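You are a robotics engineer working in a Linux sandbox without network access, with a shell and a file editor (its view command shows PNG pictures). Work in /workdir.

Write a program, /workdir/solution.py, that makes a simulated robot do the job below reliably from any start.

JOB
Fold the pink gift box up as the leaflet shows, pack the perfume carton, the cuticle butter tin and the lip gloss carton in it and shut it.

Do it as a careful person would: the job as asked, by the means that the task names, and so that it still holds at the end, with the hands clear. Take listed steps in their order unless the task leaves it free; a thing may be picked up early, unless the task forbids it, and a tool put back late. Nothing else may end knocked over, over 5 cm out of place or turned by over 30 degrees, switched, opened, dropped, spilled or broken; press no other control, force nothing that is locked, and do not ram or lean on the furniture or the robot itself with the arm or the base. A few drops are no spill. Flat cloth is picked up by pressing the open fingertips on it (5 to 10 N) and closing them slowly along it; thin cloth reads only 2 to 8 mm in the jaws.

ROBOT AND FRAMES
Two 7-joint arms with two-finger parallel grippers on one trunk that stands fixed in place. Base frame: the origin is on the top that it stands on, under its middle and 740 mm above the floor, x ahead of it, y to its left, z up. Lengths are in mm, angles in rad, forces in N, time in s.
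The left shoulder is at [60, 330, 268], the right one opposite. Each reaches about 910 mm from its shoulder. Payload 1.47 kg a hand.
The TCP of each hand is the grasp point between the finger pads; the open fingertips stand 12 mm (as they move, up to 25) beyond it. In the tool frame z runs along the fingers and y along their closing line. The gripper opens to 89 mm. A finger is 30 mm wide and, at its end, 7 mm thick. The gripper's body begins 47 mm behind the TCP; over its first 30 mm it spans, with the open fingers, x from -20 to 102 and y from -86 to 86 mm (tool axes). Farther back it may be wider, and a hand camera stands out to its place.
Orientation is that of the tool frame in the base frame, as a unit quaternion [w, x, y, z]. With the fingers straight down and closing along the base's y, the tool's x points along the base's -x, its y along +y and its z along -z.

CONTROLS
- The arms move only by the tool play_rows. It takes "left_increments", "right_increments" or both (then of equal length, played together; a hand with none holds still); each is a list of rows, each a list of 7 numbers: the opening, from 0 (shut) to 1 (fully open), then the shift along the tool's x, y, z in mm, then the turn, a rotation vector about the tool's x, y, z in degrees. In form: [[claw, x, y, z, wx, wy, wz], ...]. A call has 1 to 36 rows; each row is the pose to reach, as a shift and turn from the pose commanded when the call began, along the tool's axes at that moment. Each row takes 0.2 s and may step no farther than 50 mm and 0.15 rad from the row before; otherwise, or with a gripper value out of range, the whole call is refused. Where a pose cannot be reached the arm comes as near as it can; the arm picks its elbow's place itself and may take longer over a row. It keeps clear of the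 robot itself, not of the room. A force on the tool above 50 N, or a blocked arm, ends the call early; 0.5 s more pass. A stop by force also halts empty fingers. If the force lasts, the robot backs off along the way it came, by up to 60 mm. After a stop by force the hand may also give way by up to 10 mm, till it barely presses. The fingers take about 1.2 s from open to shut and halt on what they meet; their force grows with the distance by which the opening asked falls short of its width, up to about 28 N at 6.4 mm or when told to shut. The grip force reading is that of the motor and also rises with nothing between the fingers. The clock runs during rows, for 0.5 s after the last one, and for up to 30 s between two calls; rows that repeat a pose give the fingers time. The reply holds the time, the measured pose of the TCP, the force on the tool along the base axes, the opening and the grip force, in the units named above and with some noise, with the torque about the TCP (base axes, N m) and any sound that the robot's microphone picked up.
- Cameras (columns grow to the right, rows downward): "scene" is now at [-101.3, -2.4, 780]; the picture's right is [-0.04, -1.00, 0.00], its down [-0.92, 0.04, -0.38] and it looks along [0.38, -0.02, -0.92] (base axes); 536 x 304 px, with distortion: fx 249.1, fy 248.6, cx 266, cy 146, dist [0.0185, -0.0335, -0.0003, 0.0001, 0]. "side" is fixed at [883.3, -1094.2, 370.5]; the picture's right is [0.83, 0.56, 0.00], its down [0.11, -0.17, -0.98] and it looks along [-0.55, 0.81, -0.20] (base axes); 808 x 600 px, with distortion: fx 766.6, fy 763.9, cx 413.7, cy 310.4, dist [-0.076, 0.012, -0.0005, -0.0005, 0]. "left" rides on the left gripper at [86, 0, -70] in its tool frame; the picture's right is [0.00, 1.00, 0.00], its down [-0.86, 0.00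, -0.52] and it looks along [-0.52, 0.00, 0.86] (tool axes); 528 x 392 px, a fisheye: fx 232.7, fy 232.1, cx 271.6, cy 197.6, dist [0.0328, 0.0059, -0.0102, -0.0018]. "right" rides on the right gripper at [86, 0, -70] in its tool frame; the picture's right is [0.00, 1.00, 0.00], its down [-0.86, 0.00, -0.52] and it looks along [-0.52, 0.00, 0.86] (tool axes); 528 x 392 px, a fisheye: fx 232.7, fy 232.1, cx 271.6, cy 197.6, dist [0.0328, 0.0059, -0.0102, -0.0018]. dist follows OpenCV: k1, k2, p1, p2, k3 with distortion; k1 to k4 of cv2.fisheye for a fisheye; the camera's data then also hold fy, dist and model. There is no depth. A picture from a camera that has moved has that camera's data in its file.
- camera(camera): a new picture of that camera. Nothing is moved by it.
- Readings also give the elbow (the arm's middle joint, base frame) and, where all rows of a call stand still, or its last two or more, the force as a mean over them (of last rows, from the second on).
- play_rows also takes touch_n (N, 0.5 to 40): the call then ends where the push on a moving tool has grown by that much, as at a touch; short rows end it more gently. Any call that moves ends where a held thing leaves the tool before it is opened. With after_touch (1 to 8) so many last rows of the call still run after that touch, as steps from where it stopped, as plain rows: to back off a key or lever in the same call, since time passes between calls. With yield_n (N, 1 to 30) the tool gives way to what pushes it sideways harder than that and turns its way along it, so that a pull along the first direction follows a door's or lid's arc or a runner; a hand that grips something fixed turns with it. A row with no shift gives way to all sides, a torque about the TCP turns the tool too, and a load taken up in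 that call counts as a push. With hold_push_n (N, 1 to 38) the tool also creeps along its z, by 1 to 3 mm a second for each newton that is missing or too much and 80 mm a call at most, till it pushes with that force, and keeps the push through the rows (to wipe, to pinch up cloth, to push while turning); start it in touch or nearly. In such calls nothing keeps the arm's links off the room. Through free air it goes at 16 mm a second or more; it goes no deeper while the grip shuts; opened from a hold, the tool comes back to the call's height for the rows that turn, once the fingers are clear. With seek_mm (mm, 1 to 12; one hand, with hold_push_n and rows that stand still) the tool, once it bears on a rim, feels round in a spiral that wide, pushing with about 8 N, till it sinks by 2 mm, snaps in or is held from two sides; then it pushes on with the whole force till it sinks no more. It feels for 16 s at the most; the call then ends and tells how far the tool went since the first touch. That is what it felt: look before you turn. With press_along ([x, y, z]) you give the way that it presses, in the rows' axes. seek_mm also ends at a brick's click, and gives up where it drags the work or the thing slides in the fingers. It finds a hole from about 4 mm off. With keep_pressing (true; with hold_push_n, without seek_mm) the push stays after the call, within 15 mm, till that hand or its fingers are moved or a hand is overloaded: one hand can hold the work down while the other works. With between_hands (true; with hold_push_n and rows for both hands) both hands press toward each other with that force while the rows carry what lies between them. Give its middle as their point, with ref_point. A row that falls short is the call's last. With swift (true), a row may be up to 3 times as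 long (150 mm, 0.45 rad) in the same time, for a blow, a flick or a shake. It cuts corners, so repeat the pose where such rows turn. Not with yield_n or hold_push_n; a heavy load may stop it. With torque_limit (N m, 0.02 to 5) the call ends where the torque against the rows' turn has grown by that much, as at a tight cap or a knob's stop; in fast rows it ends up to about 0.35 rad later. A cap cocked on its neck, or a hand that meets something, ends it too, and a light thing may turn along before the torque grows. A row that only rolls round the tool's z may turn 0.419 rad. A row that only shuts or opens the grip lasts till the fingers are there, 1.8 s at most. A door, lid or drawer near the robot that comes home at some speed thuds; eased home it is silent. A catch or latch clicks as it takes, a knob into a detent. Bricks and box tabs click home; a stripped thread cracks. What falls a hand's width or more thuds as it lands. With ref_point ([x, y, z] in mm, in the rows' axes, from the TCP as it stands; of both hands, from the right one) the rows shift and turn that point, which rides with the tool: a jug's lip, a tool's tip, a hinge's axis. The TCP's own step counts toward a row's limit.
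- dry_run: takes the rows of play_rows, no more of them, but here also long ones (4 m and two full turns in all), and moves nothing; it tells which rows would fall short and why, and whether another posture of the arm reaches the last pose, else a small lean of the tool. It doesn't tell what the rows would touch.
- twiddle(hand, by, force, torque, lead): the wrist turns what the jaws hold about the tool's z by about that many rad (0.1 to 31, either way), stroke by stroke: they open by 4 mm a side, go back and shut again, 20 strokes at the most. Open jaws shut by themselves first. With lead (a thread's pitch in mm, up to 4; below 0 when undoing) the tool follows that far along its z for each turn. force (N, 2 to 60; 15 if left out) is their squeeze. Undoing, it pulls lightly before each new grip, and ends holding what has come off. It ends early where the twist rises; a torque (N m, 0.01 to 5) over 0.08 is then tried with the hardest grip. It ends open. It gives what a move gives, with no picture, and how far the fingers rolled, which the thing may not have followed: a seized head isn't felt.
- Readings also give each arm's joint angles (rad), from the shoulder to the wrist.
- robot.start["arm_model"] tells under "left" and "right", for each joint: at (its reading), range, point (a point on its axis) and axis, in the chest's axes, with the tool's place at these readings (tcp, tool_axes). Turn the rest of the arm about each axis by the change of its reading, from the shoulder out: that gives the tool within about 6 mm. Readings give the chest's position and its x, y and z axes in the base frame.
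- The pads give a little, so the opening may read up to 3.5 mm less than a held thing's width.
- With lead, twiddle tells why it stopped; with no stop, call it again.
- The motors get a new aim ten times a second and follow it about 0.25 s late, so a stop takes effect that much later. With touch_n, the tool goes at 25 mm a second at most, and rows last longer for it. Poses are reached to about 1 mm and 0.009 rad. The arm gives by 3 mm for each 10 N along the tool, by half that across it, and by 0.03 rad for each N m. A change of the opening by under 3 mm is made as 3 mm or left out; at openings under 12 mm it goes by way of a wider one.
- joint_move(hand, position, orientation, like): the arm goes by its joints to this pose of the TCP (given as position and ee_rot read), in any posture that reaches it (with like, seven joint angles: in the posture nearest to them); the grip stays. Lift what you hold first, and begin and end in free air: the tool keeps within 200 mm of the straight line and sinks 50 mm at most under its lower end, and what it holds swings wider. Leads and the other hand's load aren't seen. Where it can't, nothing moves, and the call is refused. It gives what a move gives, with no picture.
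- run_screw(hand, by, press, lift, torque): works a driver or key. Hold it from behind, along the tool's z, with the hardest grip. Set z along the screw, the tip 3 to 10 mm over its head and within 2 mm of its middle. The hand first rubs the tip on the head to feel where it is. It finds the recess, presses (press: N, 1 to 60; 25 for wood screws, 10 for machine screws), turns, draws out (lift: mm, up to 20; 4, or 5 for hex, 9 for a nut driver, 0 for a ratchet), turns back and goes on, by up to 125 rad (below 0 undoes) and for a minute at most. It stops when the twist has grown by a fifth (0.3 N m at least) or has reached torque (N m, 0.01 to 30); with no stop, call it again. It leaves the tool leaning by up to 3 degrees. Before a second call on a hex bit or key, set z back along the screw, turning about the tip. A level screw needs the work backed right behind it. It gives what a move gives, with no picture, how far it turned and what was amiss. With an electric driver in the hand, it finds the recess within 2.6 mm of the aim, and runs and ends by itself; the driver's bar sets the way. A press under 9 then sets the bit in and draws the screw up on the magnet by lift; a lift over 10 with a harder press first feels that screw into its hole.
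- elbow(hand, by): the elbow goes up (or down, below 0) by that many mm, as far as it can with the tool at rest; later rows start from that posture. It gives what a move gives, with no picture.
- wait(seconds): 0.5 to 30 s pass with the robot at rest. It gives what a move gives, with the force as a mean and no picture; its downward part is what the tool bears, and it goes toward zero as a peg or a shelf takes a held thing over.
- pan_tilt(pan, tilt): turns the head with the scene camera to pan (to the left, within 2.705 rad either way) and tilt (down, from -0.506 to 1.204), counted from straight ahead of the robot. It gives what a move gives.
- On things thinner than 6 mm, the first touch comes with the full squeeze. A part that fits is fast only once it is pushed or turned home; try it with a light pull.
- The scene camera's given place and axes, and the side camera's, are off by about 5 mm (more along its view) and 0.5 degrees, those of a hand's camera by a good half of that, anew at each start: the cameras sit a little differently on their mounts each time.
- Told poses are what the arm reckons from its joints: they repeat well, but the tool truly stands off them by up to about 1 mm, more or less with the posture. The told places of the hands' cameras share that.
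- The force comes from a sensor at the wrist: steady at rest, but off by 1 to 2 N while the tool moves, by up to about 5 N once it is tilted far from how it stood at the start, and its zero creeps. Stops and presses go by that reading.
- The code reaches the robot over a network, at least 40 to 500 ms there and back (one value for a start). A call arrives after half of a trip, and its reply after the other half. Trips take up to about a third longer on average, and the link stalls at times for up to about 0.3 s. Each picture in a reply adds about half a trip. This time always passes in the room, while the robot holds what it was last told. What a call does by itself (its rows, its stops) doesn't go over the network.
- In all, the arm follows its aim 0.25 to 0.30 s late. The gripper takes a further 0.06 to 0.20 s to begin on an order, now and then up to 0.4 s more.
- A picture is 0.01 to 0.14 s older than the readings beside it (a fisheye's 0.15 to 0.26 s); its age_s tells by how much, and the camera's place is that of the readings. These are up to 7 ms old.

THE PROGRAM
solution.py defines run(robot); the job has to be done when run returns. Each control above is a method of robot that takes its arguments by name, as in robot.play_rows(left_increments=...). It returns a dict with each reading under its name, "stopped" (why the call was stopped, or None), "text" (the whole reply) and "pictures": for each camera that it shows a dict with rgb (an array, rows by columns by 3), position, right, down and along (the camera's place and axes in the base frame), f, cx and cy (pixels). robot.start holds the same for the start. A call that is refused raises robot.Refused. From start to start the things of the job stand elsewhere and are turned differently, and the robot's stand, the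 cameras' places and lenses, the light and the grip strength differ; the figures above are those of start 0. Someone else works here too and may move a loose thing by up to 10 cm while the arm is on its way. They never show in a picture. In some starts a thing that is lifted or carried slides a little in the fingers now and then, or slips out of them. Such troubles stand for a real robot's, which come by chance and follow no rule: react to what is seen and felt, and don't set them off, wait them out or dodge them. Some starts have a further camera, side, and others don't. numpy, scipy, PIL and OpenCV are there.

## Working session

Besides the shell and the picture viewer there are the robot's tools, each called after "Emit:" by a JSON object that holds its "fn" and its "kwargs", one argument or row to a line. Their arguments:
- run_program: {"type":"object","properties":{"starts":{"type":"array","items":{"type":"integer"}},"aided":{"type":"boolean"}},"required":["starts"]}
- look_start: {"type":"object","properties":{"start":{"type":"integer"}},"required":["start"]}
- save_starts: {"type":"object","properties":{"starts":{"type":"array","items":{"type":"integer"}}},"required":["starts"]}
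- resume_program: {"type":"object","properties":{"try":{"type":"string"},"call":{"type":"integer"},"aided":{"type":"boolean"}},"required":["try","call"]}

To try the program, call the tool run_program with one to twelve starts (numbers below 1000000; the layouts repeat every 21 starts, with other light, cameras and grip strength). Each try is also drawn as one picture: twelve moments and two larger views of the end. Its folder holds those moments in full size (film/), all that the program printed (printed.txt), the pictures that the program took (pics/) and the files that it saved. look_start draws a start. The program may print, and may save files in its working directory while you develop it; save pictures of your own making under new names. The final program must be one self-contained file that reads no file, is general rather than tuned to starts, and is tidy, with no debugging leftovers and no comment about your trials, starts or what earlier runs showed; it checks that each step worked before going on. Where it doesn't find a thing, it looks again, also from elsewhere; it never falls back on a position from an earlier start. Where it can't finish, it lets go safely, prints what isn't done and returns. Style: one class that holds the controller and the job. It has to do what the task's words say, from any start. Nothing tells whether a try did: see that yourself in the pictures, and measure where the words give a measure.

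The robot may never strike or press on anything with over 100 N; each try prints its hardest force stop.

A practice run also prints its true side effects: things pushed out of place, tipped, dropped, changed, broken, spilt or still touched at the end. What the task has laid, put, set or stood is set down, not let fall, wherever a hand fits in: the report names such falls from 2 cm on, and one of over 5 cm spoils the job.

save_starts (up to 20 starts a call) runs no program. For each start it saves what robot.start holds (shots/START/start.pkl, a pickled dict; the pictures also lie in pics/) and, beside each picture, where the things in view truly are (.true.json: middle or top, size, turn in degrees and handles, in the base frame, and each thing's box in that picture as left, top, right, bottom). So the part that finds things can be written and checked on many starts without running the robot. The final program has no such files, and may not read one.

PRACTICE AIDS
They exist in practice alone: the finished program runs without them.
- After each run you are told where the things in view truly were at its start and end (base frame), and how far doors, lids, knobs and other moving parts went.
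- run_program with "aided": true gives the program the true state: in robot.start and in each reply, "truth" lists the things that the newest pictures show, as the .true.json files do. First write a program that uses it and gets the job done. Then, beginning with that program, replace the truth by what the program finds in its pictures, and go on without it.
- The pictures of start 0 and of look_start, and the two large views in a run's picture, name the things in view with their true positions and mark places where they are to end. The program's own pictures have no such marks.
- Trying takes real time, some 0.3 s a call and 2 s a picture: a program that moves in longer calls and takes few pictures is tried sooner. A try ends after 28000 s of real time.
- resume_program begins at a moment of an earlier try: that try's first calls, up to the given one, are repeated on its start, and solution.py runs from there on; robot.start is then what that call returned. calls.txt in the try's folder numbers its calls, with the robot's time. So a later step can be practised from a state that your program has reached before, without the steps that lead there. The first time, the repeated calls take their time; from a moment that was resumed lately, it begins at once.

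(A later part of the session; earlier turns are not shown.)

```bash
cd /workdir && cat src/c_plan.py
```

```text
    # ---- Planning

    @staticmethod
    def posture(hand, pose):
        """Balls (x, y, z, radius) round an arm with its elbow up, the wrist's roll, and how strained it is."""
        p, R, shoulder = pose.p, pose.R, SHOULDER[hand]
        along = R[..., 2]
        hub = p - along * WRIST_BACK
        level = unit(cross(along, cross(Z, hub - shoulder)))
        aside = level
        for _ in range(8):
            wrist = hub - aside * WRIST_ASIDE
            distance = np.linalg.norm(wrist - shoulder, axis=-1, keepdims=True)
            line = (wrist - shoulder) / distance
            left = unit(cross(Z, line))
            ahead = np.clip((distance ** 2 + UPPER_ARM ** 2 - FOREARM ** 2) / (2 * distance), -UPPER_ARM, UPPER_ARM)
            elbow = shoulder + line * ahead + cross(line, left) * np.sqrt(UPPER_ARM ** 2 - ahead ** 2)
            fore = unit(wrist - elbow)
            bend = fore - along * dot(fore, along)[..., None]
            aside = unit(aside + unit(bend + .12 * level) * np.sign(dot(bend, level) + .12)[..., None])
        pivot, upper = cross(aside, along), unit(elbow - shoulder)
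        roll = np.degrees(np.arctan2(dot(cross(aside, R[..., 0]), -along), dot(aside, R[..., 0])))
        distance = distance[..., 0]
        strain = (shortfall(-distance, -600, 25) + shortfall(distance, 190, 20) + shortfall(-abs(roll), -140, 12)
                  + shortfall(dot(pivot, left), .6, .25) + shortfall(dot(bend, level), .3, .25)
                  + shortfall(np.linalg.norm((wrist - shoulder)[..., :2], axis=-1), 150, 25)
                  + shortfall(-abs(heading(line)), -135, 15) + shortfall(p[..., 0], 120, 110))
        half = pose.o / 2
        tool = [(0, s * y, z, r) for s in (1, -1) for y, z, r in
                ((half + 4, 10, 16), (half + 6, -16, 19), (28 + .7 * half, -52, 25), (17, -82, 38), (17, -125, 40))]
        tool = np.array(tool + [(-42, 0, -101, 26), (92, 0, -82, 26), (55, 0, -125, 18),
                                (0, 0, -170, 44), (0, 0, -212, 45), (0, 0, -250, 45)], float)
        outside, inside = np.sign(shoulder[1]) * left, -np.sign(shoulder[1]) * pivot
        forward = dot(elbow - shoulder, cross(left, Z))[..., None] - 52
        sway = np.maximum(.15 * forward, -.35 * forward)  # The elbow may be off its plane by so much.
        links = [(wrist, 46), ((wrist + hub) / 2, 44), (wrist + 60 * inside, 42), (wrist - 70 * fore + 55 * inside, 40)]
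        links += [(elbow + fore * d, 48) for d in (80, 145, 210, 280)]
        links += [(elbow, 65), (elbow + (80 + sway) * outside, 45), (elbow + (65 + sway) * outside + 70 * fore, 45)]
        links += [(shoulder + upper * d, 55) for d in (110, 175, 240)]
        links += [(shoulder - 80 * outside, 50), (shoulder - 65 * outside + 80 * upper, 46)]
        links += [(0 * p + shoulder - Z * d, 58) for d in (0, 70, 140, 210)]
        centres = np.concatenate([p[..., None, :] + tool[:, :3] @ np.swapaxes(R, -1, -2),
                                  np.stack([centre for centre, _ in links], -2)], -2)
        radii = np.r_[tool[:, 3], [radius for _, radius in links]]
        return np.concatenate([centres, np.broadcast_to(radii[:, None], centres.shape[:-1] + (1,))], -1), roll, strain

    def arm(self, hand):
        return self.posture(hand, self.measured(hand))[0]

    @staticmethod
    def gap(a, b):
        """Least distance between two sets of balls."""
        a, b = np.float32(a), np.float32(b)
        apart = -2 * b[..., :3] @ np.swapaxes(a[..., :3], -1, -2)
        apart += dot(a[..., :3], a[..., :3])[..., None, :] + 1
        apart += dot(b[..., :3], b[..., :3])[..., None]
        np.sqrt(apart, out=apart)
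        apart -= b[..., 3:]
        return (apart.min(-2) - a[..., 3]).min(-1).astype(float)

    def arm_gap(self, a, b):
        """Least distance between two arms, but for that between the two grippers."""
        return np.minimum(self.gap(a[..., 13:, :], b), self.gap(a, b[..., 13:, :]))

    @staticmethod
    def local(points, place):
        """Points of the base frame in the frame of a thing at (x, y, yaw)."""
        return (points - [place[0], place[1], 0]) @ turn(Z, place[2])

    def off_edges(self, points):
        return (np.array(TABLE) / 2 - abs(self.local(points, self.table)[..., :2])).min(-1)

    def off_walls(self, points):
        """How far points are from the table's back and ends, where walls stand."""
        q, (length, depth) = self.local(points, self.table), TABLE
        return np.minimum(length / 2 - abs(q[..., 0]), depth / 2 - q[..., 1])

    def off_leaflet(self, points, place):
        (width, length), q, slope = LEAFLET, self.local(points, place), turn(X, SLOPE) @ Y
        nearest = np.clip(q[..., :1], -width / 2, width / 2) * X + np.clip(q @ slope, 0, length)[..., None] * slope
        under = (q @ cross(X, slope) < 0) & (q[..., 1] < length * slope[1] + 60)
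        return np.where(under, abs(q[..., 0]) - width / 2, np.linalg.norm(q - nearest, axis=-1))

    def off_tray(self, points):
        beyond = abs(self.local(points, self.tray)) - [TRAY[0] / 2, TRAY[1] / 2, 24]
        return np.linalg.norm(np.maximum(beyond, 0), axis=-1) + np.minimum(beyond[..., :2].max(-1), 0) * (
            beyond[..., 2] < 0)

    def clearances(self, hand, balls):
        """Room round an arm: to the walls, the leaflet, the post, its own foot, the other arm's foot and the tray."""
        centres, radii = balls[..., :-4, :3], balls[..., :-4, 3]
        return np.stack([(self.off_walls(centres) - radii).min(-1) - self.caution,
                         (self.off_leaflet(centres, self.leaflet) - radii)[..., :-3].min(-1) - self.caution,
                         self.gap(balls[..., :-4, :], POST), self.gap(balls[..., :16, :], balls[..., -7:, :]),
                         self.gap(balls[..., :20, :], COLUMN[OTHER[hand]]),
                         (self.off_tray(centres[..., :16, :]) - radii[..., :16]).min(-1)], -1)

    def arm_cost(self, hand, pose, tray=True):
        """Cost of the strain on an arm and of its nearness to the room, and the balls round it."""
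        balls, _, strain = self.posture(hand, pose)
        return strain + crowding(self.clearances(hand, balls)[..., :5 + tray]), balls

    def box_cost(self, points, places):
        """Cost of having the box, with these points, at these places."""
        world, feet = spread(points, places), np.vstack([grid((-75, 75), (-40, 40)), points.mean(0) + Y * 20])
        standing = world[..., points[:, 2] > 8, :]
        cost = (shortfall(self.off_edges(spread(feet, places)).min(-1), 22, 8)
                + shortfall(self.off_walls(world).min(-1), 15, 10) + shortfall(self.off_tray(world).min(-1), 22, 10)
                + sum(shortfall(self.off_leaflet(world, place).min(-1), 25, 12) for place in (self.leaflet, *self.reserved)))
        if standing.size:
            balls = np.concatenate([standing, 0 * standing[..., :1]], -1)
            room = self.gap(balls, np.vstack([POST[:8], COLUMN['left'][:3], COLUMN['right'][:3]]))
            cost = cost + shortfall(room, 15, 15) + shortfall(room, 3, 4)
        return cost

    def card(self, radius, places=None):
        """Balls along all edges and creases of the box, where it is or at some other places."""
        if places is None:
            points = rim(BLANK, box_frames(self.box_state()))[::2]
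        else:
            points = spread(box_points(self.folds), places).reshape(-1, 3)
        return np.c_[points, np.full(len(points), radius)]

    @staticmethod
    def stack(poses):
        return Pose(np.array([pose.p for pose in poses]), np.array([pose.R for pose in poses]),
                    max(pose.o for pose in poses))

    def route(self, hand, target, other=None, rounds=35):
        """The safest way found that rises, swings round the arm's own axis and comes down, and its cost.

        A way has six stations, each a radius, bearing, height, roll and tilt. The best of some plain ways are varied
        at random for a number of rounds. `other` is the pose of the other hand, if that counts as being in the way.
        """
        start, axis, ends = self.goal[hand], SHOULDER[hand] * [1, 1, 0], []
        joint = np.degrees(self.reading[hand + '_joint angles'][6]) * (1 if hand == 'left' else -1)
        for pose, wound in ((start, joint), (target, self.posture(hand, target)[1])):
            tilt = unit(cross(-Z, pose.R[:, 2])) * np.degrees(np.arccos(np.clip(-pose.R[2, 2], -1, 1)))
            bearing = heading(pose.p - axis)
            roll = heading(Rotation.from_rotvec(-np.radians(tilt)).apply(pose.R[:, 0])) - bearing
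            ends.append([np.linalg.norm((pose.p - axis)[:2]), bearing, pose.p[2], wound + wrap(roll - wound), *tilt[:2]])
        blend = np.array([np.interp(range(25), (0, 4, 8, 16, 20, 24), station) for station in np.eye(6)]).T
        card = self.card(30 if self.picked else 5)
        other = other and self.posture(OTHER[hand], other)[0]

        def poses_along(ways):
            out, bearing, z, roll, *tilt = np.moveaxis(blend @ ways, -1, 0)
            lean = Rotation.from_rotvec(np.radians(np.stack([*tilt, 0 * z], -1)).reshape(-1, 3)).as_matrix()
            return Pose(axis + np.stack([out * cos(bearing), out * sin(bearing), z], -1),
                        lean.reshape(*z.shape, 3, 3) @ turn(Z, bearing + roll) @ aim(X), max(start.o, target.o))

        def costs_of(ways):
            poses = poses_along(ways)
            balls, _, strain = self.posture(hand, poses)
            room = [self.clearances(hand, balls), (balls[..., :16, 2] - balls[..., :16, 3]).min(-1),
                    self.gap(balls[..., :24, :], card)]
            room += [] if other is None else [self.gap(balls[..., :13, :], other[:13]), self.arm_gap(balls, other)]
            room, steps = np.dstack(room), np.linalg.norm(np.diff(poses.p, axis=1), axis=-1)
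            # Near the ends, no more room is asked for than there is.
            enough = np.minimum(*(room[:, [k]] + .12 * np.linalg.norm(poses.p - poses.p[:, [k]], axis=-1)[..., None] for k in (0, -1)))
            strain -= np.maximum(*(strain[:, [k]] * np.linspace(1 + k, -k, len(blend)) for k in (0, -1)))
            cost = np.maximum(strain, 0) + crowding(room, enough) + (shortfall(self.off_edges(poses.p), 50, 40) if self.picked else 0)
            return cost.max(1) + cost.mean(1) + steps.sum(1) / 5000 + np.square(np.diff(ways[..., 3:], axis=1) / 300).sum((1, 2))
        ways = np.tile(ends[0] + np.outer((0, 0, .25, .75, 1, 1), np.subtract(ends[1], ends[0])), (28, 1, 1))
        for way, (height, radius) in zip(ways, itertools.product((0, 140, 220, 290, 360, -110, -190), (0, 220, 320, 440))):
            way[1:5, 2] = np.maximum(way[1:5, 2], height) if height >= 0 else -height
            way[2:4, 0] = radius or way[2:4, 0]
        costs, chance = costs_of(ways), np.random.default_rng(0)
        for count, size in enumerate(np.resize(np.geomspace(1, .3, min(rounds, 7)), rounds)):
            if costs.min() < 1 + count // 7 * .4:
                break
            best = np.argsort(costs)[:4]
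            trials = np.repeat(ways[best], 10, 0)
            trials[:, 1:5] += size * chance.normal(0, (90, 18, 90, 35, 14, 14), (40, 4, 6)) * (chance.random((40, 4, 6)) < .3)
            ways, costs = np.vstack([ways[best], trials]), np.r_[costs[best], costs_of(trials)]
        way = poses_along(ways[costs.argmin()])
        return [Pose(way.p[k], way.R[k], target.o if k > 4 or hand in self.busy else start.o) for k in range(2, 25, 2)], costs.min()

    def stand_aside(self, hand, needed, wanted, shun=None):
        """Park a hand clear of the room, of the box and of the balls `needed`, if it can also of those `wanted`, and off a spot."""
        spots = [Pose(SHOULDER[hand] * [1, 1, 0] + [out * cos(bearing), out * sin(bearing), z],
                      aim((cos(bearing), sin(bearing))), self.goal[hand].o)
                 for bearing in range(-105, 106, 15) for out in (280, 350, 420, 490, 560) for z in (220, 290, 360, 430)]
        spots.append(self.goal[hand])
        cost, balls = self.arm_cost(hand, self.stack(spots))
        cost[-1] = 0
        gaps = np.array([[self.gap(arm, thing) for thing in things] for things in [(needed, wanted, self.card(0))] for arm in balls])
        cost = (2 * cost + shortfall(gaps, (90, 90, 110), (28, 55, 60)).sum(1)
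                + np.linalg.norm(self.stack(spots).p - self.goal[hand].p, axis=-1) / 2000)
        if shun is not None:
            cost = cost + shortfall(np.linalg.norm(self.stack(spots).p - shun, axis=-1), 250, 100)
        best, bar = None, cost[-1] - .3
        for k in sorted(np.argsort(cost[:-1])[:14:2], key=lambda k: cost[k] + self.route(hand, spots[k], None, 0)[1] / 2)[:4]:
            if cost[k] + .7 < bar:
                route, danger = self.route(hand, spots[k], self.measured(OTHER[hand]), 5)
                if danger < 6 and danger + cost[k] < bar:
                    best, bar = (route, danger), danger + cost[k]
        if best:
            self.fly(hand, *best)

    def rate(self, ways, shapes, places, limit=np.inf):
        """Cost of a step with the box at each of these places, up to a limit, and the way and hand that work best.

        A way has the poses of the hand that works and of the one that holds (or None), in the box frame. `shapes`
        are crease angles that the box goes through.
        """
        if len(places) > 4000:
            parts = [self.rate(ways, shapes, part, limit) for part in np.array_split(places, 2)]
            return np.r_[parts[0][0], parts[1][0]], parts[0][1] + parts[1][1]
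        base = self.box_cost(np.vstack([box_points({**self.folds, **shape}) for shape in ({}, *shapes)]), places)
        base += 3 * nearness(places, self.shunned, 45, 20)
        options = list(itertools.product(ways, HANDS))
        costs, choices = np.full(len(places), float(limit)), np.zeros(len(places), int)
        for number, (way, hand) in enumerate(options):
            cost, work = base + way.get('extra', {}).get(hand, 0), way['work']
            jobs = [(OTHER[hand], pose) for pose in (backed(way['hold'], 75), way['hold'])] if way.get('hold') else []
            jobs += [(hand, work[k]) for k in sorted(set(np.linspace(0, len(work) - 1, 6).round().astype(int)))]
            jobs += [(hand, backed(work[0], 30)), (hand, backed(work[-1], 60))]
            low = [tip for _, pose in jobs for tip in [pose.p + pose.R[:, 2] * reach(pose.o)] if tip[2] < 7]
            if low:
                cost += shortfall(self.off_edges(spread(np.array(low), places)).min(-1), 15, 8)
            alive, worst, holder = np.arange(len(places)), np.zeros(len(places)), None
            for mover, pose in jobs:
                live = (cost + worst)[alive] < costs[alive]
                alive, holder = alive[live], None if holder is None else holder[live]
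                extra, balls = self.arm_cost(mover, placed(pose, places[alive]))
                if mover != hand:
                    holder = balls
                    cost[alive] += .6 * extra
                    continue
                if holder is not None:
                    extra += risk(self.arm_gap(balls, holder) - 22, 20)
                worst[alive] = np.maximum(worst[alive], extra)
            alive = alive[(cost + worst)[alive] < costs[alive]]
            costs[alive], choices[alive] = (cost + worst)[alive], number
        return costs, [options[number] for number in choices]

    def stroke_cost(self, hand, poses):
        wound = abs(np.diff(self.posture(hand, poses)[1])).max() > 150
        return self.arm_cost(hand, poses)[0].max() + 50 * wound

    def dangers(self):
        """Cost of having the box, as it is now, at each of the planner's places."""
        points = box_points(self.folds)
        return np.minimum(np.hstack([self.box_cost(points, part) for part in np.array_split(PLACES, 12)]), CEILING)

    def wall_grips(self):
        """The grips on the front wall, each with its hand, and what they cost with the box at each of the planner's places."""
        grips = [(hand, tip_at((u, -54, 34), aim(camera), 34.)) for hand in HANDS for u in (-45, 45) for camera in (X, -X)]
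        costs = np.full((len(grips), len(PLACES)), 4 * CEILING, np.float32)
        for part in np.array_split(np.flatnonzero(self.off_edges(PLACES * [1, 1, 0]) > 45), 12):
            for cost, (hand, grip) in zip(costs, grips):
                cost[part] = np.maximum(*(self.arm_cost(hand, placed(pose, PLACES[part]))[0] for pose in (grip, backed(grip, 50))))
        return grips, costs

    def carry_plan(self, ways, shapes):
        """Work out what a step costs from anywhere if the box is first slid along by its front wall, in one grip or several.

        Returns a function that gives the next slide, if the cost from there on is under a limit.
        """
        (grips, strains), dangers = self.wall_grips, self.dangers()
        arrived, free = np.full(len(PLACES), 2 * CEILING), (dangers < CEILING) & (strains.min(0) < CEILING)
        arrived[free] = self.rate(ways, shapes, PLACES[free], 2 * CEILING)[0]
        toll = np.pad(((strains + dangers) / 6 + 50 * ~free).reshape(-1, *LATTICE, 24), [(0, 0), (1, 1), (1, 1), (0, 0)], constant_values=50)
        arrived = np.pad(arrived.reshape(*LATTICE, 24), [(1, 1), (1, 1), (0, 0)], constant_values=50)
        steps = np.indices((3, 3, 3)).reshape(3, -1).T - 1
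        lengths = np.linalg.norm(steps * [.03, .03, .06], axis=1) + ~steps.any(1)
        ahead = arrived + 3 * toll
        for _ in range(70):
            stay = np.minimum(arrived, .8 + (ahead + 3 * toll).min(0)) + 3 * toll
            ahead = np.minimum(stay, toll + grey_erosion(ahead, structure=-lengths.reshape(1, 3, 3, 3), mode='wrap'))

        def next_slide(limit):
            cell = np.round((self.place - PLACES[0]) / STEPS).astype(int) + [1, 1, 0]
            cells = [cell + step for step in steps]
            options = [(ahead[(k, *cell % arrived.shape)] + self.stroke_cost(hand, placed(grip, np.array([self.place, near]))) / 2
                        + self.tried[hand] + 2 * self.tried[k], k, n)
                       for k, (hand, grip) in enumerate(grips) for n, cell in enumerate(cells)
                       for near in [(cell - [1, 1, 0]) * STEPS + PLACES[0]]]
            cost, k, n = min(options)
            path = [cells[n]]
            while ahead[(k, *path[-1] % arrived.shape)] < stay[(k, *path[-1] % arrived.shape)] - 1e-4 and len(path) < 70:
                path.append(path[-1] + steps[np.argmin(ahead[(k, *((path[-1] + steps) % arrived.shape).T)] + lengths)])
            path = np.vstack([self.place, (np.array(path) - [1, 1, 0]) * STEPS + PLACES[0]])
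            path[1:-1] = (path[:-2] + path[1:-1] + path[2:]) / 3
            self.note('plan', 'carry', float(cost), path[-1])
            return functools.partial(self.carry, k, path) if cost < limit else None
        return next_slide

    def slide_plan(self, ways, shapes):
        """Work out what a step costs from anywhere if the flat blank is first dragged and twisted stroke by stroke.

        Returns a function that gives the next stroke, if the cost from there on is under a limit.
        """
        def read(table, places):
            table = table.reshape(*LATTICE, -1)
            at = (places - PLACES[0]) / STEPS
            return map_coordinates(np.dstack([table, table[..., :1]]), [at[..., 0], at[..., 1], at[..., 2] % table.shape[2]],
                                   order=1, cval=CEILING)

        def efforts(places, spots, shift, twist, danger):
            stops = np.array([slid(places, spots[0], shift * part, twist * part) for part in (0, 1 / 3, 2 / 3, 1)])
            hold = [read(table, spread(spots, stops[[0, -1]])).max(0).min(-1) for table in holds]
            return stops[-1], .15 + danger(stops[1:]).max(0) * .6 + np.minimum(*hold) / 2
        points, floor, holds, visited = box_points(self.folds), PLACES[PLACES[:, 2] == 0], [], []
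        for hand in HANDS:
            outward = turn(Z, heading(floor - SHOULDER[hand]) + np.array([[-50], [0], [50]])) @ aim(X)
            cost = self.arm_cost(hand, Pose(floor + 0 * outward[..., 0] + Z * 15, outward, OPEN))[0].mean(0)
            holds.append(np.minimum(cost + shortfall(self.off_edges(floor), 65, 15), CEILING))
        dangers = self.dangers()
        ahead, free = self.rate(ways, shapes, PLACES, 5)[0], dangers < CEILING
        ahead[ahead == 5] = CEILING
        strokes = [(DRAG_SPOTS, size * np.array([cos(a), sin(a), 0]), 0)
                   for size in (20, 55, 100) for a in np.arange(0, 360, 45 if size < 30 else 22.5)]
        strokes += [(spot[None], np.zeros(3), twist) for spot in TWIST_SPOTS for twist in (-45, -30, -15, 15, 30, 45)]
        links = [efforts(PLACES[free], *stroke, functools.partial(read, dangers)) for stroke in strokes]
        for ends, cost in links * 7:
            ahead[free] = np.minimum(ahead[free], cost + read(ahead, ends))
        strokes += [(DRAG_SPOTS, shift, 0) for shift in grid(*[np.arange(-35, 36, 10)] * 2)]
        strokes += [(spot[None], np.zeros(3), twist) for spot in TWIST_SPOTS for twist in (-37, -22, -8, 8, 22, 37)]

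        def next_stroke(limit):
            visited.append(self.place)
            ends, costs = map(np.array, zip(*(efforts(self.place, *stroke, functools.partial(self.box_cost, points))
                                              for stroke in strokes)))
            costs += np.minimum(read(ahead, ends), self.rate(ways, shapes, ends, CEILING)[0])
            costs += .4 * nearness(ends, visited, 22, 8)
            self.note('plan', 'slide', float(costs.min()), self.place)
            return functools.partial(self.drag, *strokes[costs.argmin()]) if costs.min() < limit else None
        return next_stroke
```

```bash
cd /workdir && cat src/b_move.py && sed -n 600,710p src/e_job.py
```

```text
    # ---- Moving the hands

    def measured(self, hand):
        w, x, y, z = self.reading[hand + '_ee_rot']
        return Pose(np.array(self.reading[hand + '_position']), Rotation.from_quat([x, y, z, w]).as_matrix(),
                    min(self.reading[hand + '_opening'], OPEN))

    def force(self, hand):
        return np.array(self.reading[hand + '_wrist_force'])

    def call(self, control, **arguments):
        try:
            reply = getattr(self.robot, control)(**arguments)
        except self.robot.Refused as refusal:
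            raise Blocked(str(refusal))
        if 'left_position' in reply:
            self.reading = reply
        self.clicks += str(reply.get('heard')).count('click')
        self.caution = min(self.caution + 5 * ('leant on' in reply['text']), 20)
        return reply

    def wait(self, seconds):
        self.call('wait', seconds=seconds)

    def move(self, hand, *poses, step=40., rest=0, **options):
        """Go through poses of the base frame. Returns why the move stopped early, or None."""
        rows, last = [], self.goal[hand]
        for pose in poses:
            swing = Rotation.from_matrix(last.R.T @ pose.R).as_rotvec()
            count = int(np.ceil(max(np.linalg.norm(pose.p - last.p) / step, np.linalg.norm(swing) / .13, 1e-3)))
            rows += [Pose(last.p + (pose.p - last.p) * part, last.R @ Rotation.from_rotvec(swing * part).as_matrix(),
                          pose.o) for part in np.arange(1, count + 1) / count]
            last = pose
        rows += [last] * rest
        while rows:
            stopped, done = self.play(hand, rows[:36], options)
            if stopped and 'held thing' not in stopped:
                return stopped
            rows = rows[done:]
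            if stopped and rows:
                return self.move(hand, *rows, step=step, **options)
        return None

    def play(self, hand, rows, options):
        """Play one call's rows and keep track of the pose that the arm is then commanded to."""
        start = self.goal[hand]
        increments = [[row.o / OPEN, *start.R.T @ (row.p - start.p),
                       *np.degrees(Rotation.from_matrix(start.R.T @ row.R).as_rotvec())] for row in rows]
        reply = self.call('play_rows', **{hand + '_increments': np.array(increments).tolist()}, **options)
        stopped, now = reply['stopped'], self.measured(hand)
        short = 'out of reach' in reply['text']
        touched = bool(stopped) and 'as much as was asked' in stopped
        row = re.match(r'stopped in row (\d+)', stopped or '')
        if touched and row and 'hold_push_n' not in options:
            before, after = ([start] + rows)[int(row[1]) - 1:int(row[1]) + 1]
            way = unit(after.p - before.p)
            self.goal[hand] = after._replace(p=before.p + way * ((now.p - before.p) @ way))
        elif stopped or short:
            self.goal[hand] = now._replace(o=rows[int(row[1]) - 1].o if row else rows[-1].o)
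        else:
            self.goal[hand] = rows[-1]._replace(p=now.p) if 'hold_push_n' in options else rows[-1]
        if short or stopped and not touched and 'held thing' not in stopped:
            raise Blocked(stopped or f'the {hand} hand fell short')
        return stopped, int(row[1]) if row else len(rows)

    def settle(self, hand):
        """In free air the commanded pose is taken to be the measured one, so that small errors do not add up."""
        self.goal[hand] = self.measured(hand)._replace(o=self.goal[hand].o)

    def grip(self, hand, opening):
        self.move(hand, self.goal[hand]._replace(o=opening), rest=1)

    def follow(self, hand, poses, **options):
        """Go through poses of the box frame."""
        if self.anchor:
            self.place = self.anchor()
        return self.move(hand, *(placed(pose, self.place) for pose in poses), **options)

    def touch(self, hand, way, force=2.5):
        """Move slowly by `way` until the hand touches something."""
        if not self.move(hand, shifted(self.goal[hand], way), step=1.5, touch_n=force):
            raise Blocked(f'the {hand} hand found nothing to touch')

    def give(self, hand):
        """Matrix that turns a force on the tool into the distance by which the arm gives."""
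        out = unit((self.goal[hand].p - SHOULDER[hand]) * [1, 1, 0])
        axes = np.column_stack([out, cross(Z, out), Z])
        return axes @ np.linalg.inv([[1.9, 0, -1], [0, 1.9, 0], [-1, 0, 2.8]]) @ axes.T

    def load(self, hand, wanted, zero):
        """Press on what the hand touches until the force on it is `wanted` more than `zero`."""
        for _ in range(3):
            missing = wanted + zero - self.force(hand)
            if np.linalg.norm(missing) < 2:
                break
            self.move(hand, shifted(self.goal[hand], -.85 * self.give(hand) @ missing), step=4, rest=1)

    def press(self, hand, force):
        """Come down on what is under the fingertips and keep pressing on it."""
        self.touch(hand, -Z * 18)
        way = unit(-self.give(hand) @ Z)
        self.busy.add(hand)
        self.move(hand, self.goal[hand], rest=10, hold_push_n=float(force * -way[2]), keep_pressing=True,
                  press_along=(self.goal[hand].R.T @ way).tolist())

    def withdraw(self, hand, distance=75.):
        """Draw the hand back along its fingers."""
        self.move(hand, backed(self.goal[hand], distance), rest=1)
        self.settle(hand)
        self.busy.discard(hand)

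    def travel(self, hand, pose, then=(), cargo=()):
        """Go through free air to a pose of the base frame.

        The other hand, if it is free, first makes room for that way, for the poses that follow and for the balls
        `cargo` round what they will move.
        """
        other = OTHER[hand]
        for last in (False, True):
            clear = other in self.busy
            if not clear:
                arms = self.posture(hand, self.stack([pose, *then, *self.route(hand, pose, None, 3)[0]]))[0]
                needed = np.vstack([*arms[:1 + len(then)], *cargo])
                if min(self.gap(balls, self.arm(other)) for balls in (needed, *arms)) < 75:
                    self.stand_aside(other, needed, np.vstack(arms))
                clear = self.gap(arms[:1 + len(then)], self.arm(other)).min() > 25
            route, cost = self.route(hand, pose, self.measured(other)) if clear else (None, np.inf)
            if last or cost < 4:
                return self.fly(hand, route, cost)
            # The arms are in each other's way, so this one backs off first.
            self.stand_aside(hand, *[self.arm(other)] * 2, shun=self.measured(other).p)

    def square_up(self, hand):
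        """The upper arm's roll drifts from move to move. Bring it back to the posture that the planner reckons with."""
        joints = np.array(self.reading[hand + '_joint angles'])
        if abs(joints[2]) > .3 and self.arm_cost(hand, self.measured(hand))[0] < 3:
            joints[[0, 2]] += np.array([1, -1]) * joints[2]
            with contextlib.suppress(Blocked):
                self.call('joint_move', hand=hand, position=self.reading[hand + '_position'],
                          orientation=self.reading[hand + '_ee_rot'], like=joints.tolist())
            self.settle(hand)
            self.note('square', hand, joints, self.reading[hand + '_joint angles'])

    def fly(self, hand, route, cost):
        self.note('plan', 'route', hand, float(cost))
        if cost > 9:
            raise Blocked(f'there is no free way for the {hand} hand')
        self.move(hand, *route, step=25 if self.picked else 45, rest=1)
        self.settle(hand)
        self.square_up(hand)
        if np.linalg.norm(self.goal[hand].p - route[-1].p) > .7:
            self.move(hand, route[-1], rest=1)
            self.settle(hand)

        self.expect({'lid': (91, 8)})
        self.follow(hand, way['work'], step=8, touch_n=12)
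        self.move(hand, self.goal[hand], rest=8, hold_push_n=12)
        self.note('pressed', self.measured(hand).p[2] - reach(0))
        self.tried['home'] += self.measured(hand).p[2] - reach(0) < 66
        self.withdraw(hand, 70)

    # ---- The job

    def let_go(self):
        """Bring both hands clear, the one that holds the box last. A present in the hand goes back where it lay."""
        if self.picked:
            hand, pose = self.picked
            with contextlib.suppress(Blocked):
                self.withdraw(hand, 50)
                self.busy.add(hand)
                self.travel(hand, shifted(backed(pose, 40), Z * 25)._replace(o=0))
                self.move(hand, shifted(pose, Z * 8)._replace(o=0), step=12, touch_n=5)
                self.set_down(hand)
        loaded = set(self.picked[:1] if self.picked else ())
        for hand in sorted(set(HANDS) - loaded, key=lambda hand: hand in self.busy):
            with contextlib.suppress(Blocked):
                if self.measured(hand).p[2] < 230 or hand in self.busy:
                    self.let_up(hand)
        self.busy = loaded

    def ensure(self, what, done, step, *arguments):
        """Do a step, and look, until it is done."""
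        self.shunned, self.tried = [], Counter()
        for _ in range(5):
            if done():
                return
            self.note('step', what)
            try:
                step(*arguments)
            except Blocked as trouble:
                print(f'Trying again to {what}: {trouble}')
                self.shunned.append(self.place)
                self.let_go()
            self.look()
        if not done():
            raise Failed(f'could not {what}')

    def bend(self, what, crease, angle, step, *arguments):
        self.ensure(what, lambda: self.folds[crease] > angle, step, *arguments)

    def stand_leaflet(self, what, place):
        self.ensure(what, lambda: np.linalg.norm((self.locate_leaflet() - place) * [1, 1, 2]) < 18, self.slide_leaflet, place)

    def make_room(self):
        """If the leaflet stands where both hands have to work, it waits at the table's end until the box is shut."""
        if self.off_leaflet(WORKPLACE, self.leaflet) < 150:
            tray = self.local(spread(grid((-.5, .5), (-.5, .5)) * [*TRAY, 0], self.tray), self.table)
            end = -np.sign(self.local(WORKPLACE, self.table)[0]) * (TABLE[0] - LEAFLET[0] - 130) / 2
            place = np.r_[spread(np.array([end, max(55, tray[:, 1].max() + 35), 0]), self.table)[0, :2], self.table[2]]
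            self.way_home = np.linspace(place, self.leaflet, 4)[1:]
            self.stand_leaflet('move the leaflet aside', place)

    def tidy_up(self):
        if len(self.way_home):
            self.stand_leaflet('put the leaflet back', self.way_home[-1])

    def fold_tray(self):
        self.bend('fold the front wall up', 'front', 74, self.fold_front)
        self.bend('bend the tuck flap', 'tuck', 14, self.lift_tuck)
        self.bend('fold the back wall up', 'back', 72, self.fold_back)
        for side, (wall, ear) in itertools.product((1, -1), ((-1, 'front ear'), (1, 'back ear'))):
            self.bend(f'turn a {ear} in', (ear, side), 68, self.fold_ear, side, wall)
        for side in (-1, 1):
            self.ensure('bend a side flap', lambda: sum(self.folds[part, side] for part in ('outer', 'top', 'inner')) > 18,
                        self.lift_side, side)
            self.ensure('roll a side wall in', lambda: side in self.locked, self.roll_side, side)
            self.ensure('tip the lid back', lambda: self.folds['lid'] < -7, self.tip_lid_back)

    def pack_presents(self):
        def packed(name):
            if name not in self.presents:
                self.locate(name)
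            return self.lies_within(name, 8)  # The lid's flaps need room along the walls.
        for _ in range(2):  # The second time round shows whether packing one has shoved another.
            for name in PRESENTS:
                self.ensure(f'pack the {name}', functools.partial(packed, name), self.pack, name)
            self.presents, self.hints = {}, dict.fromkeys(PRESENTS, self.place)

    def fold_lid(self):
        self.bend('fold the tuck flap', 'tuck', 76, self.crease_tuck)
        for side in (1, -1):
            self.bend('fold a wing of the lid', ('wing', side), 82, self.fold_wing, side)
        self.reserved = self.way_home
        self.bend('bring the lid down', 'lid', 66, self.shut_lid)
        self.ensure('press the lid home', lambda: self.tried['home'] and self.folds['lid'] > 80, self.press_lid)

    def work(self):
        stages = [('find the things', self.survey), ('make room', self.make_room), ('fold the box up', self.fold_tray),
                  ('pack the presents', self.pack_presents), ('shut the box', self.fold_lid), ('tidy up', self.tidy_up)]
        try:
            while stages:
                stages[0][1]()
                stages.pop(0)
        except (Failed, Blocked) as trouble:
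            print(f'Stopped: {trouble}. Not done: {", ".join(what for what, _ in stages)}.')
            self.let_go()
        else:
            print('The box is folded, packed and shut.')


def run(robot):
    Packer(robot).work()
```

```bash
cd /workdir && sed -n 260,600p src/e_job.py
```

```text
        self.note('ear')
        self.wait(8)
        self.follow(hand, back, step=20)
        self.withdraw(hand, 70)
        self.let_up(OTHER[hand])

    def lift_side(self, side):
        """Bend the end of a side flap up, so that a finger can get under it."""
        out = side * X[:2]
        work = [self.at_edge((side * 160, -12), out, radius, angle) for radius, angle in ((72, 0), (65, 60))]
        way, hand = self.prepare([dict(work=work, hold=hold) for hold in self.far_holds(side)])
        self.take_places(hand, shifted(work[0], Z * 50), way['hold'])
        self.expect({('outer', side): (None, 4), ('top', side): (3, 3), ('inner', side): (25, 10)})
        self.lift_edge(hand, (side * 160, -12), out, 65, 60, 8)
        self.wait(4)
        self.follow(hand, [shifted(work[1], side * X * 45), shifted(work[1], side * X * 45 + Z * 40)], step=25)
        self.let_up(OTHER[hand])

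    def tip_lid_back(self):
        """Bend the lid back, so that it leaves room over the box."""
        ways = []
        for side in (1, -1):
            sweep = [self.at_edge((side * 55, 54), -Y[:2], 154, angle, 16) for angle in range(58, 131, 8)]
            sweep = [shifted(pose, Z * 63) for pose in sweep]
            ways += [dict(work=[shifted(sweep[0], Z * 60), *sweep], hold=hold) for hold in self.far_holds(side)]
        way, hand = self.prepare(ways, [{'lid': -40}])
        self.take_places(hand, way['work'][0], way['hold'])
        self.expect({'lid': (-14, 10), 'tuck': (None, 6)})
        self.follow(hand, way['work'][1:], step=25)
        self.note('lid')
        self.wait(6)
        self.follow(hand, way['work'][::-1], step=30)
        self.let_up(OTHER[hand])

    @staticmethod
    def over_side(side, u, z, lean, opening=0.):
        """The hand across a side wall, leaning outward, with the edge of its inner finger's pad at (u, z)."""
        R = aim(-Y, (side * lean, -11))
        return tip_at((side * u, -10, z), R, opening, y=-np.sign(side * R[0, 1]) * opening / 2)

    def caging(self, side):
        """Poses in which the fingers close loosely round a side flap's inner wall, stand the flap up and let it sink back."""
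        def along(outer, lean, opening, depth=22):
            out, across = np.array([sin(lean), cos(lean)]), np.array([-cos(lean), sin(lean)])
            crease = [93.3, CARD / 2] + 63 * np.array([cos(outer), sin(outer)]) + 7 * unit(out + 2 * np.array([cos(outer), sin(outer)]))
            return self.over_side(side, *crease + depth * out + (opening - 3.5) * across, lean, opening)
        entry = [self.over_side(side, u, z, 44, 46.) for u, z in ((217, 82), (217, 43), (172, 43))]
        return (entry + [along(0, 44, opening) for opening in (46., 40., 34., 28., 22., 16., 11., 7.)]
                + [along(outer, 44 - outer / 2, 7.) for outer in range(12, 85, 12)]
                + [along(64, 14, 7.), along(45, 25, 7.), along(45, 25, 14.), along(45, 25, 14., 90)])

    def raising(self, side, outer):
        """Poses in which shut fingers push a half-raised side flap upright and come to stand on its ridge."""
        keys = []
        for angle in np.linspace(outer, 78, 4):
            turned, shift = panel_frames({('outer', side): angle, ('top', side): 10, ('inner', side): 35})['inner', side]
            u, _, z = turned @ [side * 171, 0, -6] + shift
            keys.append((side * u, z, np.interp(angle, (40, 78), (44, 18))))
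        keys[:0] = [(keys[0][0] + out, keys[0][1] + up, keys[0][2]) for out, up in ((70, 20), (60, -15), (22, -15))]
        return [self.over_side(side, *key) for key in keys + [(91, 81, 18), (87, 76, 15)]]

    def rolling(self, side, outer):
        """Poses in which one finger stands the outer wall up and the other one rolls the inner wall down behind it."""
        keys = [(93.3 + 48 * cos(angle) + 1.5 - 60, 1.5 + 48 * sin(angle) + 60, 45, 85) for angle in np.linspace(outer - 14, 90, 5)]
        keys += [(55, 82, 38, 51), (72, 70, 28, 26), (76, 61, 18, 21), (71, 53, 8, 25), (65, 41, 0, 31), (61, 28, 0, 35),
                 (62, 17, 0, 34), (67, 11, 0, 29), (76, 11, 0, 20), (84.8, 11, 0, 10)]
        poses = [self.over_side(side, *key) for key in keys]
        return [backed(poses[0], 55), *poses]

    def ear_hold(self, side):
        """A grip on a back ear."""
        lean = 90 - self.folds['back']
        return tip_at([side * 90, 54, CARD / 2] + turn(X, -lean) @ [0, -37, 24], aim(-Y, (0, lean - 22)), 44.)

    def clamp(self, hand, side):
        """From now on, reckon the box's place from a hand that grips one of its sides."""
        def pads():
            return backed(self.measured(hand), -15).p

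        def place():
            yaw = self.place[2] + wrap(2 * (heading(self.measured(hand).R[:, 1]) - self.place[2])) / 2
            return np.r_[(pads() - turn(Z, yaw) @ spot)[:2], yaw]
        spot = [side * 90, self.local(pads(), self.place)[1], 0]
        self.anchor = place

    def square_walls(self, hand, side, hold):
        """Swing the back wall upright by the gripped ear. Then grip the tips of both ears and press the box down.

        The ears are gripped so high above the floor that both walls stand square once the fingertips reach it.
        """
        hinge, swing = np.array([0, 54, CARD / 2]), turn(X, 89 - self.folds['back'])
        self.follow(hand, [Pose(hinge + swing @ (hold.p - hinge), swing @ hold.R, 0)], step=4, rest=3)
        self.note('nudged', self.measured(hand).o)
        self.grip(hand, hold.o)
        height = (13, 11.7, 14.3)[self.tried['ears'] % 3]
        self.follow(hand, [tip_at((side * 90, 2.5, height), aim(-Y, (0, -14)), hold.o)], rest=1)
        self.note('between')
        self.grip(hand, 0)
        gripped = self.measured(hand)
        if not 1.5 < gripped.o < 6:
            raise Blocked('the ears are not between the fingers')
        self.tried['ears'] += 1
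        self.clamp(hand, side)
        self.move(hand, self.goal[hand], rest=16, hold_push_n=27, keep_pressing=True, press_along=(-Z @ gripped.R).tolist())
        self.note('square', self.measured(hand).p[2] - reach(0), self.measured(hand).p - gripped.p)

    def roll_side(self, side):
        """Stand a side flap up, crease its ridge, roll it in over the ears and press its tabs home.

        The crease under the ridge is stiffer than the one beyond it, so it only bends when the ridge itself is pressed.
        """
        outer = self.folds['outer', side]
        creased = side in self.creased and outer > 30
        caging = self.caging(side) if outer < 30 else []
        raising = [] if creased else self.raising(side, 44 if caging else outer)
        rolling = self.rolling(side, outer if creased else 50)
        hold = tip_at((-side * 90, 0, 34), aim(-Y, (0, -14)), 40.) if self.locked else self.ear_hold(-side)
        way, hand = self.prepare([dict(work=caging + raising + rolling, hold=hold)])
        self.take_places(hand, way['work'][0], way['hold'])
        self.expect({'front': (None, 5), 'back': (None, 8), 'lid': (None, 5), ('outer', side): (55, 20), ('top', side): (50, 20),
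                     ('inner', side): (30, 20), **{(ear, end): (None, 5) for ear in ('front ear', 'back ear') for end in (1, -1)}})
        if self.locked:
            self.clamp(OTHER[hand], -side)
        else:
            self.square_walls(OTHER[hand], -side, hold)
        clicks = self.clicks
        if caging:
            self.follow(hand, caging, step=12)
            self.note('caged')
        if not creased:
            self.follow(hand, raising[:2], step=20)
            zero, felt = self.force(hand), []
            self.follow(hand, raising[2:], step=12)
            self.note('raised')
            sag = self.give(hand) @ turn(Z, self.place[2]) @ [side * .3, 0, 1]
            for u, z, lean, force in ((86, 73, 15, 8), (85, 71, 13, 14), (83, 68, 6, 18), (81, 65, 0, 14)):
                self.move(hand, shifted(placed(self.over_side(side, u, z, lean), self.place), -sag * force), step=2, rest=1)
                self.note('ridge', self.local(self.measured(hand).p + self.measured(hand).R[:, 2] * reach(0), self.place))
                felt.append(self.force(hand)[2] - zero[2])
            if max(felt) < 4:
                raise Blocked('the side flap did not come up')
            self.wait(6)
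            if self.measured(hand).p[2] - reach(0) > 67:
                raise Blocked('the ridge of the side flap rests on a wall')
            self.creased.add(side)
            self.follow(hand, [self.over_side(side, 100, 95, 20), self.over_side(side, 150, 135, 40)], step=20)
            self.note('off')
            self.follow(hand, rolling[:1], rest=3)
        zero = self.force(hand)
        self.follow(hand, rolling[1:], step=5, rest=1)
        self.note('rolled')
        self.grip(hand, 0)
        self.note('shut', self.reading[hand + '_opening'])
        self.load(hand, np.zeros(3), zero)
        self.note('centred', self.reading[hand + '_opening'], self.local(self.measured(hand).p + self.measured(hand).R[:, 2] * reach(0), self.place))
        if not 6.5 < self.measured(hand).o < 13:
            raise Blocked('the side walls did not close over the ears')
        self.move(hand, *[self.goal[hand]._replace(o=opening) for opening in (13, 13, 13, 20)], rest=1)
        self.note('open')
        self.move(hand, backed(self.goal[hand], 70), step=20)
        ridge = self.over_side(side, 88.5, 76, 0)
        self.follow(hand, [ridge], rest=5)
        self.note('above')
        self.press(hand, 28)
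        self.note('pressed')
        if self.clicks > clicks:
            self.lock(side)
        self.withdraw(hand, 70)
        self.let_up(OTHER[hand])

    def lock(self, side):
        """Note that a side's tabs have clicked home, which holds its walls and ears square."""
        self.locked.add(side)
        for name, angle in ((('outer', side), 92), (('top', side), 92), (('inner', side), 86), (('front ear', side), 90),
                            (('back ear', side), 90), ('front', 89), ('back', 89)):
            self.folds[name], self.doubts[name] = angle, 2

    @staticmethod
    def grasp(present, pitch, tilt=0):
        """The hand on a present, in a frame under its middle with x along its length."""
        return tip_at((0, 0, 3.5 + 15 * sin(pitch)), aim(X, (pitch, tilt)), present.width)

    def way_in(self, present, pitch, side):
        """Poses of the box frame that take a present down into the box, the camera toward the front."""
        grasp, tip, poses = self.grasp(present, pitch), max(pitch - 21, 0), []
        for u, v, height, tilt, twist in present.way:
            R = turn(Y, -tilt * np.sign(u) * side) @ turn(Z, twist * side - 90) @ turn(Y, -tip)
            height += CARD + present.width / 2 * sin(tilt) + present.length / 2 * sin(tip)
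            poses.append(Pose([side * u, v, height] + R @ grasp.p, R @ grasp.R, 0))
        return poses

    def pick_plan(self, name, hand, pitch):
        """Cost of the best grip of one hand on a present, and that grip in the present's frame."""
        present, place = PRESENTS[name], self.presents[name]
        angles = grid(np.arange(0, 360, 15 if present.length == present.width else 180), (0, -7, 7, -13, 13))
        options = [placed(shifted(self.grasp(present, pitch, tilt), Z * 4)._replace(o=present.width + 16), (0, 0, by))
                   for by, tilt, _ in angles]
        grips = self.stack([placed(option, place) for option in options])
        cost, balls = self.arm_cost(hand, grips, tray=False)
        cost = np.maximum(cost, self.arm_cost(hand, backed(grips, 100))[0]) + (angles[:, 1] / 11) ** 2
        if self.lies_within(name, 0):
            cost += shortfall(self.gap(balls, self.card(0)), 0, 5)
        fingers = grips.p[:, None] + grid((-15, 0, 15), np.array([-1, 1]) * (present.width / 2 + 14)) @ np.swapaxes(grips.R, 1, 2)
        for other in set(self.presents) - {name}:
            beyond = abs(self.local(fingers, self.presents[other])[..., :2]) - np.array(PRESENTS[other][:2]) / 2
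            cost += shortfall(beyond.max(-1).min(-1), 8, 8)
        return cost.min(), options[cost.argmin()]

    def pick_up(self, name, hand, grip, then):
        """Check from just above a present that it is still there, feel for what it lies on, grip it and lift it."""
        planned = self.presents[name]
        self.travel(hand, placed(backed(grip, 100), planned), [placed(grip, planned), *then])
        there = self.sight(name, self.view(hand), planned, 15)
        self.hints[name] = seen = self.presents.pop(name)
        if not there:
            raise Blocked(f'the {name} is not where it was')
        grip = placed(grip, np.r_[seen[:2], planned[2] + wrap(2 * (seen[2] - planned[2])) / 2])
        self.move(hand, backed(grip, 35), rest=1)
        if not self.move(hand, grip, shifted(grip, -Z * 12), step=3, touch_n=3) or self.goal[hand].p[2] > grip.p[2] + 6:
            raise Blocked(f'the fingers did not come down beside the {name}')
        self.move(hand, shifted(self.goal[hand], Z * 3.5), rest=1)
        self.picked = (hand, self.goal[hand])
        self.busy.add(hand)
        self.grip(hand, 0)
        self.note('grip', self.reading[hand + '_opening'], self.picked[1].p - grip.p)
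        self.move(hand, shifted(self.goal[hand], Z * 15), shifted(backed(self.goal[hand], 40), Z * 15), step=15, rest=2)
        self.check_grip(hand)

    def check_grip(self, hand):
        if self.measured(hand).o < 10:
            self.picked = None
            raise Blocked('the present is not between the fingers')

    def set_down(self, hand):
        """Lower the present until it is borne, and let go of it."""
        self.move(hand, shifted(self.goal[hand], -Z * 16), step=1.5, touch_n=3)
        self.note('down', self.local(self.goal[hand].p, self.place), self.reading[hand + '_opening'])
        self.grip(hand, self.measured(hand).o + 6)
        self.picked = None
        self.withdraw(hand, 90)

    def pack(self, name):
        present, ways = PRESENTS[name], []
        for pitch, side in itertools.product((12, 21, 30), self.packing_sides):
            extra = {hand: self.pick_plan(name, hand, pitch)[0] + pitch / 100 for hand in HANDS}
            work = [pose._replace(o=present.width) for pose in self.way_in(present, pitch, side)]
            ways.append(dict(work=work, extra=extra, pitch=pitch, side=side, tag=(pitch, side, extra)))
        way, hand = self.prepare(ways) if not self.lies_within(name, 0) else self.rate(ways, (), self.place[None])[1][0]
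        poses = self.way_in(present, way['pitch'], way['side'])
        self.pick_up(name, hand, self.pick_plan(name, hand, way['pitch'])[1], [placed(pose, self.place) for pose in poses])
        self.travel(hand, placed(poses[0], self.place))
        self.check_grip(hand)
        self.confirm(hand)
        # A touch well down in the box is the floor or another present. Higher up, it is the rim.
        if self.follow(hand, poses[1:], step=12, touch_n=7) and self.goal[hand].p[2] > poses[-1].p[2] + 32:
            raise Blocked(f'the {name} does not go into the box')
        self.packing_sides = (way['side'],)
        self.hints[name] = np.r_[self.goal[hand].p[:2], self.place[2] + 90]
        self.set_down(hand)

    def lies_within(self, name, margin):
        """Whether a present is in the box, so far from the front and the side walls."""
        outline = self.local(rim(present_shape(PRESENTS[name])[0], lying()(self.presents[name])), self.place)
        return abs(outline[:, 0]).max() < 89 - margin and -56 + margin < outline[:, 1].min() and outline[:, 1].max() < 62

    def crease_tuck(self):
        """Press the tuck flap's edge down toward the lid's hinge, so that the flap folds and the lid stays."""
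        ways = []
        for side, camera in itertools.product((1, -1), (-Y, Y)):
            sweep = []
            for angle in np.linspace(self.folds['tuck'], 146, 12):
                lid = np.interp(angle, (self.folds['tuck'], 90), (self.folds['lid'], -20))
                turned, shift = panel_frames({**self.folds, 'lid': lid, 'tuck': angle})['tuck']
                edge, face = np.array([(0, 278, 1.5), (0, 261.4, 0)]) @ turned.T + shift
                sweep.append(tip_at((side * 45, edge[1] + 1.6, max(edge[2], face[2]) + .5), aim(camera)))
            ways += [dict(work=[shifted(sweep[0], Z * 25), *sweep], hold=hold) for hold in self.far_holds(side)]
        way, hand = self.prepare(ways, [{'lid': -30}])
        self.take_places(hand, way['work'][0], way['hold'])
        self.expect({'tuck': (88, 10), 'lid': (None, 8)})
        self.follow(hand, way['work'][1:], step=12)
        self.note('tuck')
        self.wait(8)
        self.follow(hand, way['work'][:2:-1], step=30)
        self.let_up(OTHER[hand])

    def fold_wing(self, side):
        """Turn a wing of the lid in as far as it goes, so that it springs back to nearly square."""
        wing, sweep = ('wing', side), []
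        for angle in np.linspace(self.folds[wing] - 28, 156, 13):
            part = np.clip((angle - 10) / 134, 0, 1)
            R = aim((side, -.6 * part), (side * (40 - 10 * part), 18 - 43 * part))
            sweep.append(self.behind(wing, (side * 120, 158), R, {wing: angle}))
        entry = shifted(sweep[0], [side * 30, 15, 40])
        way, hand = self.prepare([dict(work=[entry, *sweep], hold=hold) for hold in self.far_holds(side)])
        self.take_places(hand, entry, way['hold'])
        self.approach(hand, sweep[0], wing, 'lid')
        self.expect({wing: (89, 10), 'lid': (None, 5), 'tuck': (None, 5)})
        self.follow(hand, sweep[1:], step=20)
        self.note('wing')
        self.wait(8)
        self.follow(hand, sweep[:4:-1], step=20)
        self.withdraw(hand, 70)
        self.let_up(OTHER[hand])

    def shut_lid(self):
        """Straddle the lid's upper crease: one finger brings the lid down and the other steers the tuck flap in."""
        keys = ((self.folds['lid'] - 7, 18, 78), (0, 20, 78), (18, 20, 78), (30, 20, 76), (36, 21, 66), (42, 26, (92, 32)),
                (46, 30, (102, 34)), (50, 34, (110, 36)), (54, 38, (111, 38)), (58, 42, (110, 38)), (62, 42, (108, 35)),
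                (66, 42, (104, 30)), (71, 39, 54), (76, 34, 58), (83, 26, 60), (91, 16, 60))
        ways = []
        for side in (1, -1):
            sweep = []
            for lid, behind, tuck in keys:
                steered = isinstance(tuck, tuple)
                frames = panel_frames({**self.folds, 'back': 90, 'lid': lid, 'tuck': tuck[0] if steered else 88})
                rear = frames['lid'][0] @ [-side * 15, 221.4 - behind, 0] + frames['lid'][1]
                front = frames['tuck'][0] @ [-side * 15, 221.4 + tuck[1], 0] + frames['tuck'][1] if steered else rear - Y * tuck
                across = rear - front
                R = aim(-side * X, (0, -np.degrees(np.arctan2(across[2], across[1]))))
                sweep.append(tip_at((rear + front) / 2, R, np.linalg.norm(across)))
            ways += [dict(work=[shifted(sweep[0], Z * 45), *sweep], tag=(side, v),
                          hold=tip_at((side * 102, v, 62.5), aim(side * X, (side * 25, 0)))) for v in (-10,)]
        way, hand = self.prepare(ways)
        self.take_places(hand, way['work'][0], way['hold'], 20)
        self.approach(hand, way['work'][1], 'lid', 'tuck')
        self.expect({'lid': (90, 10), 'tuck': (90, 8), **{('wing', side): (None, 5) for side in (1, -1)}})
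        for k, pose in enumerate(way['work'][2:]):
            self.follow(hand, [pose], step=8, rest=1)
            self.note('shut', keys[k + 1][0], self.reading[hand + '_gripper_force'])
        self.wait(4)
        self.withdraw(hand, 50)
        self.note('released')
        self.let_up(OTHER[hand])

    def press_lid(self):
        """Press the lid's front edge home."""
        way, hand = self.prepare([dict(work=[tip_at((0, -38, 100), aim(camera)), tip_at((0, -38, 62), aim(camera))])
                                  for camera in (X, -X, Y, -Y)])
        self.travel(hand, placed(shifted(way['work'][0], Z * 20), self.place))
        self.confirm(hand)
        self.expect({'lid': (91, 8)})
```

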